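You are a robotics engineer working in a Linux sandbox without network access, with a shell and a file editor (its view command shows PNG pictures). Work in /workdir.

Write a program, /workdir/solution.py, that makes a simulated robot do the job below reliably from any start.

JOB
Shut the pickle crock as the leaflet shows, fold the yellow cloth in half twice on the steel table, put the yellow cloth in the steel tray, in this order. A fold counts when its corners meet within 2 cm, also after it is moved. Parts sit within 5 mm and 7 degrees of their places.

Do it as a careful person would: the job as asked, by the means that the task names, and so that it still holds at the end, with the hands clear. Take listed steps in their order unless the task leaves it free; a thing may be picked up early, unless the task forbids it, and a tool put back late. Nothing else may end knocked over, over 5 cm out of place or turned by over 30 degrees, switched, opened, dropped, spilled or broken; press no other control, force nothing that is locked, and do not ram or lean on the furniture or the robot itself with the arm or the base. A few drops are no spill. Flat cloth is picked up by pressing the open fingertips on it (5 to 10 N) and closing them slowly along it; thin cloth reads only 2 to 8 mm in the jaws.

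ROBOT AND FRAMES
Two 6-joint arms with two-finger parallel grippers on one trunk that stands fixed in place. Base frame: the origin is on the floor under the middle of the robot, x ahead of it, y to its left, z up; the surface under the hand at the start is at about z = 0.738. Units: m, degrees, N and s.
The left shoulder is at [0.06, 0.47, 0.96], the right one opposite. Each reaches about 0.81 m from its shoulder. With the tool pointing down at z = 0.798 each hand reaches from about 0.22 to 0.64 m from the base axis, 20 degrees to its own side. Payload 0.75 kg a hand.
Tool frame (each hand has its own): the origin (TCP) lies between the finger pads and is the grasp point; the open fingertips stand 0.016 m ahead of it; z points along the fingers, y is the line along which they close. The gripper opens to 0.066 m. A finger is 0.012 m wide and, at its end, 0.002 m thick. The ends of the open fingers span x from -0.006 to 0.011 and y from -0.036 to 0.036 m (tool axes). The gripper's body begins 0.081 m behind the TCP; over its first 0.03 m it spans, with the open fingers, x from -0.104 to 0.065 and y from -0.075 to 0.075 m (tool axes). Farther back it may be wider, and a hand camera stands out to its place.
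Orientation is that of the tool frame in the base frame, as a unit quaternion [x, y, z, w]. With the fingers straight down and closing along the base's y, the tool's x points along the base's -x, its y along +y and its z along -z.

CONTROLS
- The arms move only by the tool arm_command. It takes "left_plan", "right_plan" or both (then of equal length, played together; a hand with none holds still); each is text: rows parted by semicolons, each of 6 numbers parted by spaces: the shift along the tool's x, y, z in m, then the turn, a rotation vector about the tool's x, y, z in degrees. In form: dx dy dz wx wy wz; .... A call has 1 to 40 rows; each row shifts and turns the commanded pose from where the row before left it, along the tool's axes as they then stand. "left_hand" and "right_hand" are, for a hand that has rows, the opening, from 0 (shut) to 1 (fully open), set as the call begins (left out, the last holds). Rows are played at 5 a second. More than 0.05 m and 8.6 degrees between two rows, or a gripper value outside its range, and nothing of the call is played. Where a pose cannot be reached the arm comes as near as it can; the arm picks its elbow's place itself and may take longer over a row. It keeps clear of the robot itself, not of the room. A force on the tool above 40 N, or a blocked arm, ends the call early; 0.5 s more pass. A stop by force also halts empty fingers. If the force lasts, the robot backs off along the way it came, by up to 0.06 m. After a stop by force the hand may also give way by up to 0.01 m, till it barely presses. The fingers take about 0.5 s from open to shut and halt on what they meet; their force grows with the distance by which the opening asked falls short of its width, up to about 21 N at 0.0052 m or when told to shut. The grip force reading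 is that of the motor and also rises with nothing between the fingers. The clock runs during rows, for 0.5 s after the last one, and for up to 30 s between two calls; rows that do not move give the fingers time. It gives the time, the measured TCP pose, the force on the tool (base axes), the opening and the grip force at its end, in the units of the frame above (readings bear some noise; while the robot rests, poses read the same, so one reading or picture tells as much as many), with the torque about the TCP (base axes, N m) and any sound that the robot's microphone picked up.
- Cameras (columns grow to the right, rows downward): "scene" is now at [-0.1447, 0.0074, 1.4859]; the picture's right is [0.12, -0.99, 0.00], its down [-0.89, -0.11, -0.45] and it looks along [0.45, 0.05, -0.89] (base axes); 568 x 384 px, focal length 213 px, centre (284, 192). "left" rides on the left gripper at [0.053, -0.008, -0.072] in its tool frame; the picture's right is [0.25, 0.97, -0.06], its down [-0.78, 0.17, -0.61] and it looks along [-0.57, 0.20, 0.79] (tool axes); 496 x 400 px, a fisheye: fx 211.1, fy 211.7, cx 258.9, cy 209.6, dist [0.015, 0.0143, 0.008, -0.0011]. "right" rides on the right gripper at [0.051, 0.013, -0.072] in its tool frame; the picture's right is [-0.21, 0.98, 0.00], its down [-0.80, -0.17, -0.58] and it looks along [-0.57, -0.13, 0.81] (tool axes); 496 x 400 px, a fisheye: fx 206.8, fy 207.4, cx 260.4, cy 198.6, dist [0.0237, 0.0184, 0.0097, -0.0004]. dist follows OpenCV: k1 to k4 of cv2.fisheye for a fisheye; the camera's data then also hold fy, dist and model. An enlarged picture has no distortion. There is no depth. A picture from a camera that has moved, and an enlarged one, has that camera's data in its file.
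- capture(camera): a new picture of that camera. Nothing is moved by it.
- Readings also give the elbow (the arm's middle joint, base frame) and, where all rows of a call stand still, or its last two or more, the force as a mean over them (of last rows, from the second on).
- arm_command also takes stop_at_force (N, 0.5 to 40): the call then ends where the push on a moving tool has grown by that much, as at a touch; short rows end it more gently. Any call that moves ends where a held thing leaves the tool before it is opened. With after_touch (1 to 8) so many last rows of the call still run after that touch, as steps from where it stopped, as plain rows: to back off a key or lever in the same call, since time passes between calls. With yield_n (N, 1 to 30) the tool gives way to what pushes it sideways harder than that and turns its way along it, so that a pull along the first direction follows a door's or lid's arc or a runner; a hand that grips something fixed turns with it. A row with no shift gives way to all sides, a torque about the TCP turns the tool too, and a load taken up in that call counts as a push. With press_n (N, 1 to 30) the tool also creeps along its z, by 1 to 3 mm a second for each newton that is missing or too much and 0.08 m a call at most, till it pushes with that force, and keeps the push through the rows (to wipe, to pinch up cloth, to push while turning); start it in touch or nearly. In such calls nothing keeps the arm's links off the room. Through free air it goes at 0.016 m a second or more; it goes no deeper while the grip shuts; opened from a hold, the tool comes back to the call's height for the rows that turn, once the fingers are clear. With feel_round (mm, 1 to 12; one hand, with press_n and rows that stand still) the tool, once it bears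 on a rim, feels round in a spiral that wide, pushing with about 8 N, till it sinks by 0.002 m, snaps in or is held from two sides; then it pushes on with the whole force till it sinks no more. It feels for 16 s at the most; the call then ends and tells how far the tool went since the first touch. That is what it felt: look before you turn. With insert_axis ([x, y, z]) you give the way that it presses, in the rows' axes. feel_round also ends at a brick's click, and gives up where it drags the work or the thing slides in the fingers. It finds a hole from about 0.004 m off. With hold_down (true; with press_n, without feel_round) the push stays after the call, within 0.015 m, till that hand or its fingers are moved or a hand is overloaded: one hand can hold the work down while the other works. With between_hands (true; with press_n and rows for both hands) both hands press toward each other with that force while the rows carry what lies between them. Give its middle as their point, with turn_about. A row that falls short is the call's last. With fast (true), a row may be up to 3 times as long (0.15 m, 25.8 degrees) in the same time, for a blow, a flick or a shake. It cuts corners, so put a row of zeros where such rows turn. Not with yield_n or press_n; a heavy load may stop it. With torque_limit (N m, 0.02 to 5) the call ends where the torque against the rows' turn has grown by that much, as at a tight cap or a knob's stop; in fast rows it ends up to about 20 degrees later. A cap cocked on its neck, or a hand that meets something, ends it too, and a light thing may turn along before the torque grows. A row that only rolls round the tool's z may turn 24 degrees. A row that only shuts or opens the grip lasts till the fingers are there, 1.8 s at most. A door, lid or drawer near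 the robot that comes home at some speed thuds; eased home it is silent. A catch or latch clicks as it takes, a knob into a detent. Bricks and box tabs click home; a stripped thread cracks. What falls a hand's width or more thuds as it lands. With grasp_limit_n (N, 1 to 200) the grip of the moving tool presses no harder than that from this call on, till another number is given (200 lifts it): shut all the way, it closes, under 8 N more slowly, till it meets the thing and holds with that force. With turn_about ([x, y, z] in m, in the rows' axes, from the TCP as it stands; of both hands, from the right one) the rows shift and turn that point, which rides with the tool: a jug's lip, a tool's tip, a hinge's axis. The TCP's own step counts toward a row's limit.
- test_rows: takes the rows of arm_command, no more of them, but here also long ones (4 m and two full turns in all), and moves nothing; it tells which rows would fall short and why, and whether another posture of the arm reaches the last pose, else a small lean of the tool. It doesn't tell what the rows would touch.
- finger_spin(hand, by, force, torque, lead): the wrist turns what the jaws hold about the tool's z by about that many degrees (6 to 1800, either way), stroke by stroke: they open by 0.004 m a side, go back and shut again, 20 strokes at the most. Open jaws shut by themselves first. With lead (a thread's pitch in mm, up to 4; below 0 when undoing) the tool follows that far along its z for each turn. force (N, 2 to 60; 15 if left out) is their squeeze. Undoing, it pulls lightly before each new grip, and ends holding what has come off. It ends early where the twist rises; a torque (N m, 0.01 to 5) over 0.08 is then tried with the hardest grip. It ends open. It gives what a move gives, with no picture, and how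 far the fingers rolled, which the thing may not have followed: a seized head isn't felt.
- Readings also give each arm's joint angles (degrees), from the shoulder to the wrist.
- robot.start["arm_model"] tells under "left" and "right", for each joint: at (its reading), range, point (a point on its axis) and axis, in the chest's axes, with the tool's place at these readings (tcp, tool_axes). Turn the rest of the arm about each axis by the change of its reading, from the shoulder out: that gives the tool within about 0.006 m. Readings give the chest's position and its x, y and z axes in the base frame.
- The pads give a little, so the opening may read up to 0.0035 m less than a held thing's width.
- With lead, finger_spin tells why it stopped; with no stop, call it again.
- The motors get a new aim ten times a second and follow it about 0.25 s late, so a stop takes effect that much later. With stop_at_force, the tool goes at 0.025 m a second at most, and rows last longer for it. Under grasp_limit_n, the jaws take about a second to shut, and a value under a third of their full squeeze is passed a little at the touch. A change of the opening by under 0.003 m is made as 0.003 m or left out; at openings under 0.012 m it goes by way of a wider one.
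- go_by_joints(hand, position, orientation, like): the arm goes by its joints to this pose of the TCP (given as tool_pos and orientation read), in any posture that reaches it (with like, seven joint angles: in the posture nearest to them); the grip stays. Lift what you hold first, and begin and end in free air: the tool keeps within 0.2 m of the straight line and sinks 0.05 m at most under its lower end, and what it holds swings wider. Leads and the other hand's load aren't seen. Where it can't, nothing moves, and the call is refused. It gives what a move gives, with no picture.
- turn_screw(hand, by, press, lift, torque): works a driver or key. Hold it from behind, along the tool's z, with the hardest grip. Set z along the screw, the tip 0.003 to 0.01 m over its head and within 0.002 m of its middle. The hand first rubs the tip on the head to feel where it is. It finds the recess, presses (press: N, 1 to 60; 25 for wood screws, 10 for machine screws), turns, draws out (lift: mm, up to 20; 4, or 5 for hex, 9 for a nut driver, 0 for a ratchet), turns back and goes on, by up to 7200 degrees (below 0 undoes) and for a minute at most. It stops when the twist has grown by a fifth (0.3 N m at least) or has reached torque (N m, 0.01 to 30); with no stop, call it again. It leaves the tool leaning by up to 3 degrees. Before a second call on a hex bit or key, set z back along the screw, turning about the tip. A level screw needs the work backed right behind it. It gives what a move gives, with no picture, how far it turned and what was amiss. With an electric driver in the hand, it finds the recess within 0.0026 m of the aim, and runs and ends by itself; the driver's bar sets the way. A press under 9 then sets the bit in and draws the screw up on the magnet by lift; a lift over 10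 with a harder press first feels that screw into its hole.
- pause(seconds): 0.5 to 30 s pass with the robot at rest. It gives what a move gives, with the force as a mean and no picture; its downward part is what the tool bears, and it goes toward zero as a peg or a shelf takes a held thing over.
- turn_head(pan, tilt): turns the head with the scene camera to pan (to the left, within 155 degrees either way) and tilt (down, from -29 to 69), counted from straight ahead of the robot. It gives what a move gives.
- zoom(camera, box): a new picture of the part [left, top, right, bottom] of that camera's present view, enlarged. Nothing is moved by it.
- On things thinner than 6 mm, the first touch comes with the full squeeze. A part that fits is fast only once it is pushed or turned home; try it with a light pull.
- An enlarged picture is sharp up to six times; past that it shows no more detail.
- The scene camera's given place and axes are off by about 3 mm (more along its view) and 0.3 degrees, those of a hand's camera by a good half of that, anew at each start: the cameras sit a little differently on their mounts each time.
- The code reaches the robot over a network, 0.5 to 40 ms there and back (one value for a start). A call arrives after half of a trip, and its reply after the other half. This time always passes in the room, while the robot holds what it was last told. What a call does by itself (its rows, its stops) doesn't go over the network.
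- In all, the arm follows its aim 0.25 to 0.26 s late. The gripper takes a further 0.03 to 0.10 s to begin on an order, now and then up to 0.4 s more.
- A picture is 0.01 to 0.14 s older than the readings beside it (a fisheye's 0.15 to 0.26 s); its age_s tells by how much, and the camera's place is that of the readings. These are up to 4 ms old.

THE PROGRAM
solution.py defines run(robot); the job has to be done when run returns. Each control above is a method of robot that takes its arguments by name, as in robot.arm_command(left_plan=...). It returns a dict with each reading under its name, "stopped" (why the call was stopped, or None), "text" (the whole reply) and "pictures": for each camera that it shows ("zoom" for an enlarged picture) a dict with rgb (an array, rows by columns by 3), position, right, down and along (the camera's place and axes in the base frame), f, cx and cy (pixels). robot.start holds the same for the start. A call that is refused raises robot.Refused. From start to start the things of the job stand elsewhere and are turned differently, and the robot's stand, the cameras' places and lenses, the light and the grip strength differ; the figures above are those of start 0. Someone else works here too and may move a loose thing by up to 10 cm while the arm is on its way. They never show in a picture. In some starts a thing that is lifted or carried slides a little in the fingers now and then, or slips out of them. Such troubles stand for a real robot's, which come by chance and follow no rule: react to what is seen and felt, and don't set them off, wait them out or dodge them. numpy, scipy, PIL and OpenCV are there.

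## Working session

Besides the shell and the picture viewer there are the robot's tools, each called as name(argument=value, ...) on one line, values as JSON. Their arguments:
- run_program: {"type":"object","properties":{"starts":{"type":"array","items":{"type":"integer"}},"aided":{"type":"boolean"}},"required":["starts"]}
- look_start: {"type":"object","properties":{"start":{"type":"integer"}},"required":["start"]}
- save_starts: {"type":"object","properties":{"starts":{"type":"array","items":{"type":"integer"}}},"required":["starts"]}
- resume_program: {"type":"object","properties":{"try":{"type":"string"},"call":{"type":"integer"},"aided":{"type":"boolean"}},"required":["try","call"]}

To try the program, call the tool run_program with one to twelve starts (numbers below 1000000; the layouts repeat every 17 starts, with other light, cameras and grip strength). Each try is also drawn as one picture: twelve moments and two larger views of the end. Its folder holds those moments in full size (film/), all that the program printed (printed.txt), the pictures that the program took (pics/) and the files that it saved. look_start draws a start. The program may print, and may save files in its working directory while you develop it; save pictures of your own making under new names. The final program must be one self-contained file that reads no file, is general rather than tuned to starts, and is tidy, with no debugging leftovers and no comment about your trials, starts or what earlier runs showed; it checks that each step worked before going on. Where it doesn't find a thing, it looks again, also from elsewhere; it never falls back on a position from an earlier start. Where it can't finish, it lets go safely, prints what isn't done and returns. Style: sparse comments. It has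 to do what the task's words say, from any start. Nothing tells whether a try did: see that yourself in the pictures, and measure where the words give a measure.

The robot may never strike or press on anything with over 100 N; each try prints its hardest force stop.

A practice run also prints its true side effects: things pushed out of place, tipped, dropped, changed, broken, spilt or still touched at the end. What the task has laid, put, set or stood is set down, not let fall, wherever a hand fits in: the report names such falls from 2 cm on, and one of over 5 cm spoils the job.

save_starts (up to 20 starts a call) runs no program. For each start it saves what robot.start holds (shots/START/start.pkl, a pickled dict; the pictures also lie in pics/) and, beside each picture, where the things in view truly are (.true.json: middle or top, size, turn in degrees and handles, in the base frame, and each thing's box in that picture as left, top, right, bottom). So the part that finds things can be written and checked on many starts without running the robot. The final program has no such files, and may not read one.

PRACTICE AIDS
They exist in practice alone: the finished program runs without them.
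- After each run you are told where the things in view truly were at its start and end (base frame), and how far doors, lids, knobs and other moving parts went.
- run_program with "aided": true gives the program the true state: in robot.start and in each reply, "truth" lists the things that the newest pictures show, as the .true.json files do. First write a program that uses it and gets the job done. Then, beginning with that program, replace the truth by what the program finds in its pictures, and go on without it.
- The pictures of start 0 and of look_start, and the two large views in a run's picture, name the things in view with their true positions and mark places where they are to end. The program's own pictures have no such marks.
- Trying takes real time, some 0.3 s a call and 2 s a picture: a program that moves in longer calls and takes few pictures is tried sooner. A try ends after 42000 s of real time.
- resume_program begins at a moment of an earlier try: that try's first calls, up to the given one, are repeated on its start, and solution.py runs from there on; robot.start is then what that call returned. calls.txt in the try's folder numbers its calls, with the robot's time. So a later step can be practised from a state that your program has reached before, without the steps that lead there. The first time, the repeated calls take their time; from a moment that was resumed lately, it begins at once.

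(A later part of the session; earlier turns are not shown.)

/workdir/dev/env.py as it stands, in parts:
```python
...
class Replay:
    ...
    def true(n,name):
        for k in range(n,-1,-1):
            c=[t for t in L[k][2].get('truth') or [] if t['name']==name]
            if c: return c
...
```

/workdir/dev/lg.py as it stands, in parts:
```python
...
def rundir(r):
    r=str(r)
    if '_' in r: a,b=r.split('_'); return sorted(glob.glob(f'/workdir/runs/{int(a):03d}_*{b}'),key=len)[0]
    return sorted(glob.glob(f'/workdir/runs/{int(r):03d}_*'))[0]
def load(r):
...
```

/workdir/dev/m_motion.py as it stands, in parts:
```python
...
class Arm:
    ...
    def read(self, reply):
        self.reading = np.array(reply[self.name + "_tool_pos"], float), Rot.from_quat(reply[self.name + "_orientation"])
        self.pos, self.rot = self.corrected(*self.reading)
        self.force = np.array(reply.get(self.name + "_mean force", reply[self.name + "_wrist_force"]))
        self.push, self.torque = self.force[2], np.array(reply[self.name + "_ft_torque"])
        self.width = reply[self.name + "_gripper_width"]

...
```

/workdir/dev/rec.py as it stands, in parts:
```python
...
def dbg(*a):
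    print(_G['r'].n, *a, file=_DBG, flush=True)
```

```bash
cd /workdir/dev; cat show.py; cat lg.py; ls ../runs | tail -22; cat ../runs/084_start53/dbg.txt | cut -c1-150; cat ../runs/084_start52/dbg.txt | cut -c1-150
```

```text
import sys
from lg import *; from mont import mont
# show.py cols scale run:n,n,n run:n..  (n may be a-b)
F=[]
for a in sys.argv[3:]:
    r,ns=a.split(':');L=load(r)
    for n in ns.split(','):
        lo,hi=(n.split('-')*2)[:2]
        F+=[next(iter(L[k][2]['pictures'].values()))['file'] for k in range(int(lo),int(hi)+1) if k in L and L[k][2]['pictures']]
mont(F,'/workdir/v/a.png',int(sys.argv[1]),float(sys.argv[2]))
import pickle,glob,json,numpy as np
from PIL import Image
def rundir(r):
    r=str(r)
    if '_' in r: a,b=r.split('_'); return sorted(glob.glob(f'/workdir/runs/{int(a):03d}_*{b}'),key=len)[0]
    return sorted(glob.glob(f'/workdir/runs/{int(r):03d}_*'))[0]
def load(r):
    L={};f=open(rundir(r)+'/log.pkl','rb')
    files=sorted(glob.glob(rundir(r)+'/pics/*.png'),key=lambda p:int(p.split('/')[-1].split('_')[0]))
    files=[p for p in files if not p.split('/')[-1].startswith('000')]
    while 1:
        try: n,name,kw,q=pickle.load(f)
        except EOFError: return L
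        if n>0 and name!='note':
            for c,p in q['pictures'].items():
                p['file']=files.pop(0) if files else None
        L[n]=(name,kw,q)
def pic(L,n):
    p=dict(next(iter(L[n][2]['pictures'].values())))
    p['rgb']=np.array(Image.open(p['file']).convert('RGB'));return p
080_start56
080_start57
080_start58
080_start59
080_start60
080_start61
080_start62
080_start63
081_start1
081_start2
081_start52
081_start53
081_start69
081_start70
082_start52
082_start53
082_start69
082_start70
083_start52
083_start53
084_start52
084_start53
22 calib 0.47 [ 3.2 -2.4  5.4] 6.5
25 look [429 -65] [299 392] -1.0 [  5 102   1   4]
25 flap [ 409 -132] [ 392 -134]
39 look [426 -62] [296 385] -1.0 [ 5 96  1  7]
39 flap [ 413 -129] [ 389 -131]
52 look [424 -61] [296 384] -1.5 [ 5 96  1  7]
52 flap [ 405 -133] [ 384 -131]
67 look [423 -58] [296 379] -1.4 [10 93  1  7]
67 flap [ 405 -128] [ 381 -129]
84 look [419 -58] [294 380] -2.5 [ 8 94  1  8]
84 flap [ 390 -140] [ 374 -130]
95 flat [283 128   1] [296  -6   1] [ 131 -287    2] [  10 -395    2]
115 press 17 z-3 r1 z-2 r-0
125 pinch [2.1 1.8] [ 2 12]
127 hang [245 111  39] [11 17 42] [  14 -348    1] [  -9 -374   92] 0.08
134 look [387 -59] [165 408] -5.6 [44  1  5 37]
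135 flat [335 122   1] [28 34  1] [ -34 -349    1] [  28 -383    2]
135 F1 [28 34] [-62  34] [1 2 1 1] 0.53 max 417 417
22 calib 0.51 [-2.7  3.1  8.9] 5.8
25 look [453 -56] [302 396] -0.5 [145   2   1   0]
25 flap [535 -84] [ 506 -107]
26 STOP ['right hand out of reach, approached as far as the arm can: row 19 (row 19: joint 2 at its end (1 is at the shoulder); short by 0.019 m and 0
26 send:202 < play:221 < move:224 < hover:1059 < press:1071 < spread_jaws:1181 < roll_back:1193 < main:1438 < run:1414 Setback('a pose is out of reach
```

```bash
cd /workdir/dev; cat m_scene.py; cat m_vision.py
```

```text
# ---------------------------------------------------------------- the table

BOARD = (0.33, 0.21, 0.008)
TRAY = (0.275, 0.21, 0.022)
WORK_AREA = np.array([0.5, 0.0, 0.74])
HEAD_POSES = ((0, 52), (10, 47), (-10, 58))
CALIBRATION_POSES = (((0.35, 0.19, 1.02), -0.6, 0.0), ((0.34, 0.14, 0.93), -0.7, 0.0), ((0.47, 0.17, 0.92), -1.0, 0.4),
                     ((0.53, 0.21, 0.94), -1.6, 0.0), ((0.34, 0.33, 0.95), -0.5, 0.0))


class Bench:
    """The robot at the table. Places are in the frame of the scene camera, to which both hands are calibrated."""

    def __init__(self, robot):
        self.body = Body(robot)
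        self.eyes = Eyes(robot, self.body)

    def park(self, arms=None):
        """Takes the hands up and out of the scene camera's view."""
        for arm in self.body.arms:
            arm.trim()
        self.body.move({arm: [(at_height(arm.pos - 0.03 * unit(level(arm.pos - arm.shoulder)), max(arm.pos[2], 0.92)), arm.rot),
                              (np.array([0.32, 0.58 * arm.side, 1.03]), DOWN)] for arm in arms or self.body.arms},
                       speed=0.22, rest=1)

    def survey(self):
        for pan, tilt in HEAD_POSES:
            try:
                self.park()
                self.eyes.turn_head(pan, tilt)
                wide = self.eyes.zoom(WORK_AREA, 0.68)
                self.learn_colours(wide)
                self.find_board(wide)
                self.calibrate([(*polygon_edge(box_corners(self.board, self.board_yaw, BOARD)), "light"),
                                self.cloth_edge(self.eyes.zoom(self.cloth_rim(wide).mean(0), 0.3))])
                return
            except Setback as setback:
                trouble = setback
        raise trouble

    def learn_colours(self, wide):
        pixels = wide.pixel(grid(WORK_AREA, 0, 0.25, 0.5, 0.01))
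        self.bare_warm, self.bare_yellow = (np.percentile(sample(image, pixels), 33) for image in (wide.warm, wide.yellow))

    def coloured(self, view):
        return ndi.maximum_filter((view.warm > self.bare_warm + 0.3).astype(np.float32), 5)

    def find_board(self, wide):
        """The work board's size in the picture gives the table's height."""
        centre, yaw = find_rectangle(wide, WORK_AREA + BOARD[2] * UP, (0.45, 0.7), BOARD, True, self.coloured(wide))
        x, share = fit_edges([self.eyes.zoom(centre - [0.015, 0, 0], 0.29)],
                             lambda x, view: [(*polygon_edge(box_corners(x[:3], x[3], BOARD)), "light")],
                             [*centre, yaw], [0.02, 0.02, 0.01, 0.1])
        self.board, self.board_yaw, self.table = x[:3], x[3], x[2] - BOARD[2]
        self.near_edge = max(x[0] + (x[1] - y) * np.tan(x[3]) for y in (-0.06, 0.1)) - BOARD[0] / 2 - 0.037
        if share < 0.4 or abs(self.table - WORK_AREA[2]) > 0.025:
            raise Setback("the work board is not in sight")

    def off_board(self, points):
        return outside(points, self.board, self.board_yaw, BOARD)

    def fit_tray(self, centre, yaw):
        """The tray's place and yaw, and the share of its rim that shows there."""
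        rim = self.table + TRAY[2]
        x, share = fit_edges([self.eyes.zoom(at_height(centre, rim), 0.23)],
                             lambda x, view: [(*polygon_edge(box_corners(at_height(x, rim), x[2], TRAY)), "line")],
                             [*centre[:2], yaw], [0.03, 0.03, 0.1], (6, 4, 4))
        return at_height(x, self.table), x[2], share

    def find_tray(self):
        wide = self.eyes.zoom(WORK_AREA, 0.68)
        side = np.array([0.5, -np.sign(self.board[1]) * 0.3, self.table + TRAY[2]])
        centre, yaw, share = self.fit_tray(*find_rectangle(wide, side, (0.4, 0.4), TRAY, False, self.coloured(wide)))
        if share < 0.3:
            raise Setback("the steel tray is not in sight")
        return centre, yaw, share

    def cloth_mask(self, view):
        alike = (view.yellow > self.bare_yellow + 0.27) & (view.ruddy < 0.47) & (view.dark < 0.5)
        labels, count = ndi.label(ndi.binary_opening(alike, iterations=2))
        if not count:
            raise Setback("no yellow cloth is in sight")
        core = labels == 1 + np.bincount(labels.ravel(), (0.47 - view.ruddy).ravel())[1:].argmax()
        return ndi.binary_fill_holes(ndi.binary_dilation(core, iterations=3, mask=alike))

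    def cloth_rim(self, view, height=0.002):
        contours = cv2.findContours(self.cloth_mask(view).astype(np.uint8), cv2.RETR_EXTERNAL, cv2.CHAIN_APPROX_NONE)[0]
        return view.point(max(contours, key=len)[:, 0], self.table + height)

    def cloth_edge(self, view):
        points = ndi.gaussian_filter1d(self.cloth_rim(view), 1.5, axis=0, mode="wrap")
        tangents = unit(np.roll(points, -3, 0) - np.roll(points, 3, 0))
        hit, _, good = find_edges(view, points, tangents, "yellow", 3)
        return view.point(hit, points[0, 2])[good][::10], tangents[good][::10], "yellow"

    def calibrate(self, edges):
        """Finds each arm's errors from how its camera sees edges that the scene camera has placed."""
        arms, views = self.body.arms, []
        for pos, yaw, lean in CALIBRATION_POSES:
            self.body.move({arm: [(np.multiply(pos, [1, arm.side, 1]), attitude(yaw * arm.side, lean))] for arm in arms},
                           speed=0.22, rest=2, opening=FULL_OPENING)
            for arm in arms:
                view = self.eyes.capture(arm.name)
                view.arm, view.tool, view.basis = arm, arm.reading[0], arm.error_basis(*arm.reading)
                views.append(view)

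        # The unknowns: fourteen for each arm, three for the scene camera's shift.
        mixing = {arm: np.zeros((17, 31)) for arm in arms}
        for k, arm in enumerate(arms):
            mixing[arm][:14, 14 * k:14 * k + 14] = arm.likely_errors()
            mixing[arm][14:, 28:] = 0.007 * np.eye(3)

        def model(x, view):
            view.correct(view.tool, view.basis @ mixing[view.arm] @ x)
            return edges

        def contrast(view, twist):
            view.correct(view.tool, twist)
            total = 0
            for points, tangents, kind in edges:
                at, normal = edge_normals(view, points, tangents)
                fall = sample(getattr(view, kind), at - 5 * normal) - sample(getattr(view, kind), at + 5 * normal)
                total += np.clip(fall, 0, 0.3)[(sample(view.dark, at + 5 * normal) < 0.5) & view.shows(at)].sum()
            return total

        x = np.zeros(31)
        twists = [np.r_[0, 0, 0, turn] for turn in product(np.radians(np.arange(-6, 6.1, 1.5)), repeat=3)]
        for first, second in zip(views[:2], views[2:4]):
            twist = max(twists, key=lambda t: contrast(first, t) + contrast(second, t))
            x[:28] += np.linalg.pinv(first.basis @ mixing[first.arm][:, :28]) @ twist
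        for count, reaches in ((4, (12, 8, 5)), (len(views), (12, 8, 5, 3))):
            x, share = fit_edges(views[:count], model, np.zeros(31), np.ones(31), reaches, start=x)
        dbg('calib', round(share, 2), x[28:] * 7, round(length(x), 1))
        if share < 0.25:
            raise Setback("the cameras do not agree on the table")
        for arm in arms:
            arm.calibration = mixing[arm] @ x
            arm.trim()


# ---------------------------------------------------------------- pictures

LEAST_STEP = {"light": 0.04, "line": 0.03, "warm": 0.07, "yellow": 0.1, "stone": 0.15}


class View:
    """A picture, its camera, and the maps in which edges are sought."""

    def __init__(self, picture, distance=0.25):
        self.rgb = picture["rgb"]
        self.given = (np.array(picture["position"], float),
                      Rot.from_matrix(np.transpose([picture[k] for k in ("right", "down", "along")])))
        self.pos, self.axes = self.given[0], self.given[1].as_matrix()
        self.focal = np.array([picture["f"], picture.get("fy", picture["f"])])
        self.centre = np.array([picture["cx"], picture["cy"]]) - 0.5
        self.fisheye = picture.get("dist") if picture.get("model") == "fisheye" else None
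        self.size = np.array(self.rgb.shape[1::-1])
        self.scale = picture["f"] / distance
        soft = cv2.GaussianBlur(self.rgb.astype(np.float32), (0, 0), 0.8)
        red, green, blue = np.moveaxis(soft, 2, 0)
        self.dark = (soft.max(2) < 0.27 * np.percentile(soft.max(2), 90)).astype(np.float32)
        self.light = np.log(soft.mean(2) + 15)
        self.warm = 2 * (red - blue) / (red + blue + 30)
        self.yellow = 2 * (np.minimum(red, green) - blue) / (green + blue + 30)
        self.ruddy = (red - green) / np.maximum(red - blue, 10)

    @cached_property
    def stone(self):
        """About 1 where the picture is speckled, 0 on plain faces, steps and thin lines."""
        def disc(width):
            return cv2.getStructuringElement(cv2.MORPH_ELLIPSE, (2 * round(width * self.scale / 2) + 3,) * 2)

        grain = disc(0.0035)
        speckle = cv2.morphologyEx(self.light, cv2.MORPH_CLOSE, grain) - cv2.morphologyEx(self.light, cv2.MORPH_OPEN, grain)
        speckle = cv2.morphologyEx(cv2.morphologyEx(speckle, cv2.MORPH_CLOSE, grain), cv2.MORPH_OPEN, disc(0.007))
        return cv2.GaussianBlur(np.clip(speckle / 0.25 - 0.4, 0, 1), (0, 0), 1.0)

    def correct(self, about, twist):
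        turn = Rot.from_rotvec(twist[3:])
        self.pos, self.axes = about + twist[:3] + turn.apply(self.given[0] - about), (turn * self.given[1]).as_matrix()

    def lens(self, angle):
        return angle * (1 + sum(k * angle ** (2 * i + 2) for i, k in enumerate(self.fisheye)))

    def pixel(self, points):
        q = (np.asarray(points) - self.pos) @ self.axes
        if self.fisheye is None:
            return q[..., :2] / np.maximum(q[..., 2:], 1e-4) * self.focal + self.centre
        angle = np.arctan2(length(q[..., :2]), q[..., 2])[..., None]
        return unit(q[..., :2]) * self.lens(np.minimum(angle, 1.6)) * self.focal + self.centre

    def ray(self, pixels):
        m = (np.asarray(pixels, float) - self.centre) / self.focal
        return unit(np.concatenate([m, np.ones_like(m[..., :1])], -1)) @ self.axes.T

    def point(self, pixels, z):
        d = self.ray(pixels)
        return self.pos + d * (z - self.pos[2]) / np.minimum(d[..., 2:], -1e-3)

    def shows(self, pixels, margin=3):
        return np.all((pixels > margin) & (pixels < self.size - 1 - margin), axis=-1)


class Eyes:
    """Takes pictures of places given in the base frame."""

    def __init__(self, robot, body):
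        self.robot = robot
        self.scene = View(robot.start["pictures"]["scene"])
        self.riding = {}
        for arm in body.arms:
            view = self.riding[arm] = View(robot.start["pictures"][arm.name])
            view.pos, view.axes = arm.rot.inv().apply(view.pos - arm.pos), arm.rot.inv().as_matrix() @ view.axes

    def capture(self, camera):
        return View(self.robot.capture(camera=camera)["pictures"][camera])

    def turn_head(self, pan, tilt):
        self.robot.turn_head(pan=pan, tilt=tilt)
        self.robot.pause(seconds=0.5)
        self.scene = self.capture("scene")

    def zoom(self, point, half_width, arm=None):
        """An enlarged picture from the scene camera, or from that arm's."""
        camera = self.riding[arm] if arm else self.scene
        point = arm.rot.inv().apply(point - arm.pos) if arm else point
        distance = length(point - camera.pos) if arm else (point - camera.pos) @ camera.axes[:, 2]
        half = np.minimum(camera.focal * half_width / distance * [1, 1 if arm else 0.676], camera.size / 2)
        middle = np.clip(camera.pixel(point), half, camera.size - half)
        reply = self.robot.zoom(camera=arm.name if arm else "scene", box=[int(v) for v in (*middle - half, *middle + half)])
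        view = View(reply["pictures"]["zoom"], distance)
        if arm:
            view.correct(arm.reading[0], arm.error_basis(*arm.reading) @ arm.errors)
        return view


def sample(image, pixels):
    return ndi.map_coordinates(image, [pixels[..., 1], pixels[..., 0]], order=1, mode="nearest")


def polygon_edge(corners, count=30):
    """Points and tangents along a polygon that runs counter-clockwise."""
    sides = np.roll(corners, -1, 0) - corners
    share = np.linspace(0.06, 0.94, count)[None, :, None]
    return (corners[:, None] + share * sides[:, None]).reshape(-1, 3), np.repeat(unit(sides), count, 0)


def round_edge(view, foot, axis, profile, hole=False, count=60):
    """The outline of a turned shape, or of a bore, given as circles of (radius, height)."""
    angle = np.linspace(0, 2 * np.pi, count, endpoint=False)[:, None]
    first = unit(np.cross([0, 1, 0], axis))
    out = np.cos(angle) * first + np.sin(angle) * np.cross(axis, first)
    (radii, heights), eye, sign = np.transpose(profile), view.pos - foot, -1 if hole else 1
    best = (sign * (radii - (out @ eye)[:, None]) / (eye @ axis - heights)).argmax(1)
    return foot + radii[best, None] * out + heights[best, None] * axis, sign * np.cross(axis, out)


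def edge_normals(view, points, tangents):
    at = view.pixel(points)
    along = unit(view.pixel(points + 1e-4 * tangents) - at)
    return at, along[..., ::-1] * [-1, 1]


def find_edges(view, points, tangents, kind, reach):
    """For each model point the strongest fall of a map across the edge: pixels, normals, validity."""
    at, normal = edge_normals(view, points, tangents)
    steps = np.arange(-reach - 1, reach + 2.0)
    line = at[:, None] + steps[None, :, None] * normal[:, None]
    profile = sample(getattr(view, "light" if kind == "line" else kind), line)
    fall = profile[:, :-2] - profile[:, 2:]
    fall = abs(fall) if kind == "line" else fall
    best = fall.argmax(1)
    good = (best > 0) & (best < 2 * reach)
    best = np.clip(best, 1, 2 * reach - 1)
    a, b, c = (fall[np.arange(len(best)), best + k] for k in (-1, 0, 1))
    hit = at + (best - reach + np.clip(0.5 * (a - c) / (a - 2 * b + c - 1e-9), -1, 1))[:, None] * normal
    good &= (b > LEAST_STEP[kind]) & view.shows(hit) & (sample(view.dark, hit + 4 * normal) < 0.5)
    return hit, normal, good


def edge_misses(view, points, found):
    hit, normal, good = found
    return ((view.pixel(points) - hit) * normal).sum(1)[good]


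def robust(miss, scale):
    return np.sign(miss) * np.sqrt(np.log1p((miss / scale) ** 2))


def fit_edges(views, model, guess, spread, reaches=(10, 6, 3, 3), start=None):
    """Fits model(x, view) -> [(points, tangents, map)]; returns x and the share of points that agree."""
    guess, spread = np.array(guess, float), np.array(spread, float)
    x = guess if start is None else start
    for reach in reaches:
        found = [[find_edges(v, *edge, reach) for edge in model(x, v)] for v in views]

        def misses(x):
            return np.concatenate([edge_misses(v, edge[0], f) for v, fs in zip(views, found)
                                   for edge, f in zip(model(x, v), fs)])

        scaled = least_squares(lambda s: np.r_[robust(misses(guess + s * spread), reach / 4), s],
                               (x - guess) / spread, max_nfev=10).x
        x = guess + scaled * spread
    return x, np.sum(abs(misses(x)) < reach / 2) / sum(len(f[2]) for fs in found for f in fs)


def find_rectangle(view, centre, span, size, signed, avoid):
    """The best place and yaw for a level rectangle's outline near `centre`."""
    cell, best = 0.003, (-np.inf, None, None)
    half = np.round(np.array(size[:2]) / cell / 2).astype(int)
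    light = ndi.grey_closing(view.light, 9) if signed else view.light
    for yaw in np.radians(np.arange(-45, 45.1, 1.5)):
        points = grid(centre, yaw, *span, cell)
        pixels = view.pixel(points)
        top = sample(light, pixels)
        plain = view.shows(pixels) & (sample(avoid, pixels) < 0.5)
        score = 0
        for axis in (0, 1):
            slope = np.gradient(top, axis=axis) * plain
            for side in (-1, 1):
                edge = np.clip(-side * slope, -0.03, 0.03) if signed else np.minimum(abs(slope), 0.08)
                edge = ndi.uniform_filter1d(edge, int(1.8 * half[1 - axis]), 1 - axis, mode="constant")
                edge = ndi.shift(edge, -side * half[axis] * np.eye(2)[axis], order=0)
                score = score + np.sqrt(np.maximum(ndi.maximum_filter1d(edge, 3, axis) + 0.3 * edge, 0))
        at = np.unravel_index(score.argmax(), score.shape)
        if score[at] > best[0]:
            best = (score[at], points[at], yaw)
    return best[1:]
```

```bash
cd /workdir/dev; python show.py 3 .8 084_start53:25,84,127,135 084_start52:25; python - <<'E'
import json,glob,numpy as np
for s in (1,2,18,19,35,36,52,53,69,70):
    for f in glob.glob(f'/workdir/shots/{s}/pics/*scene*.true.json'):
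        T=json.load(open(f))
        T=T if isinstance(T,list) else T.get('things',T)
        for t in T:
            if t['name']=='yellow cloth': print(s,(np.array(t['own_corners'])*1000).round().astype(int).tolist(), {k:v for k,v in t.items() if k in('lies_open',)})
E
```

```text
1 [[306, 135, 748], [509, -113, 749], [602, -261, 748], [603, 138, 749]] {'lies_open': 0.84}
2 [[287, 134, 737], [271, -264, 740], [393, -135, 738], [582, 124, 737]] {'lies_open': 0.87}
18 [[306, 135, 748], [509, -113, 749], [602, -261, 748], [603, 138, 749]] {'lies_open': 0.84}
19 [[287, 134, 737], [271, -264, 740], [393, -135, 738], [582, 124, 737]] {'lies_open': 0.87}
35 [[306, 135, 748], [509, -113, 749], [602, -261, 748], [603, 138, 749]] {'lies_open': 0.84}
36 [[287, 134, 737], [271, -264, 740], [393, -135, 738], [582, 124, 737]] {'lies_open': 0.87}
52 [[306, 135, 748], [509, -113, 749], [602, -261, 748], [603, 138, 749]] {'lies_open': 0.84}
53 [[287, 134, 737], [271, -264, 740], [393, -135, 738], [582, 124, 737]] {'lies_open': 0.87}
69 [[306, 135, 748], [509, -113, 749], [602, -261, 748], [603, 138, 749]] {'lies_open': 0.84}
70 [[287, 134, 737], [271, -264, 740], [393, -135, 738], [582, 124, 737]] {'lies_open': 0.87}
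```

View /workdir/v/a.png

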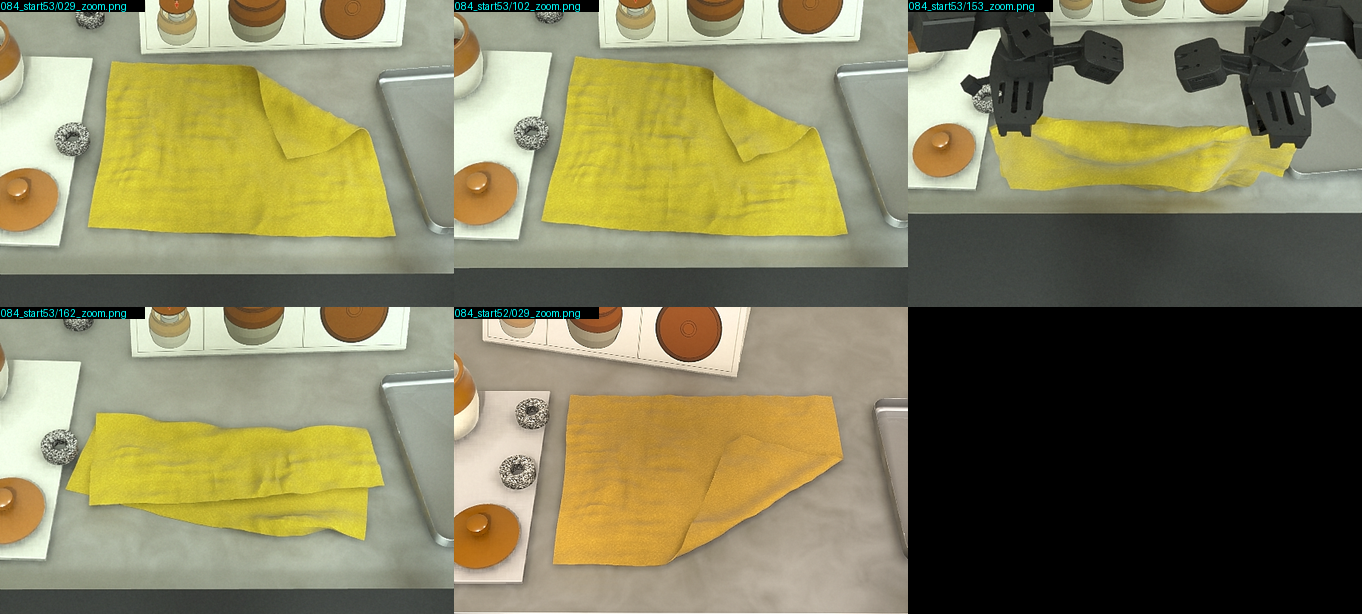

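```bash
cd /workdir/dev; python - <<'E'
from lg import *
for r in ('083_start52','083_start53'):
    L=load(r);print([(n,L[n][1].get('camera','')[:1]) for n in L if n>0 and L[n][0] in('capture','zoom')])
    print(open(rundir(r)+'/dbg.txt').read()[:900])
E
python show.py 3 .9 083_start52:10,13,22 083_start53:10,13,22
```

```text
[(4, 's'), (5, 's'), (6, 's'), (7, 's'), (9, 'l'), (10, 'r'), (12, 'l'), (13, 'r'), (15, 'l'), (16, 'r'), (18, 'l'), (19, 'r'), (21, 'l'), (22, 'r'), (24, 's'), (25, 's'), (42, 's'), (44, 's'), (46, 's'), (50, 's'), (51, 's'), (52, 's')]
22 calib 0.5 [-2.9  3.2  8.8] 6.2
25 look [453 -56] [301 396] -0.5 [146   3   1   0]
25 flap [535 -84] [ 506 -107]
42 flat [314 141   1] [283   1   1] [ 266 -389    1] [ 131 -295    1] 6
44 flat [307 136   1] [291   6   1] [ 260 -384    1] [  57 -350    1] 4
46 flat [310 143   1] [288   0   1] [ 263 -376    1] [   1 -367   25] -2
51 look [447 -44] [285 378] -1.4 [25  0  5  2]
52 flat [308 142   1] [288   8   1] [ 265 -375    1] [   3 -366   25]

[(4, 's'), (5, 's'), (6, 's'), (7, 's'), (9, 'l'), (10, 'r'), (12, 'l'), (13, 'r'), (15, 'l'), (16, 'r'), (18, 'l'), (19, 'r'), (21, 'l'), (22, 'r'), (24, 's'), (25, 's'), (37, 's'), (39, 's'), (41, 's'), (45, 's'), (46, 's'), (47, 's')]
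22 calib 0.47 [ 3.1 -2.3  4.7] 6.4
25 look [429 -65] [299 392] -1.0 [  4 102   1   4]
25 flap [ 410 -131] [ 392 -134]
37 flat [289 130   1] [283 -11   1] [ 147 -287    2] [  17 -392    2] 8
39 flat [290 128   1] [280 -16   1] [ 206 -327    4] [  39 -388    2] 10
41 flat [291 122   9] [288 -35   1] [ 246 -352    5] [  63 -376    3] 13
46 look [ 484 -114] [258 360] 5.2 [28 27  2 11]
47 flat [320  65   1] [277  12   1] [ 219 -312    6] [  43 -343    3]
```

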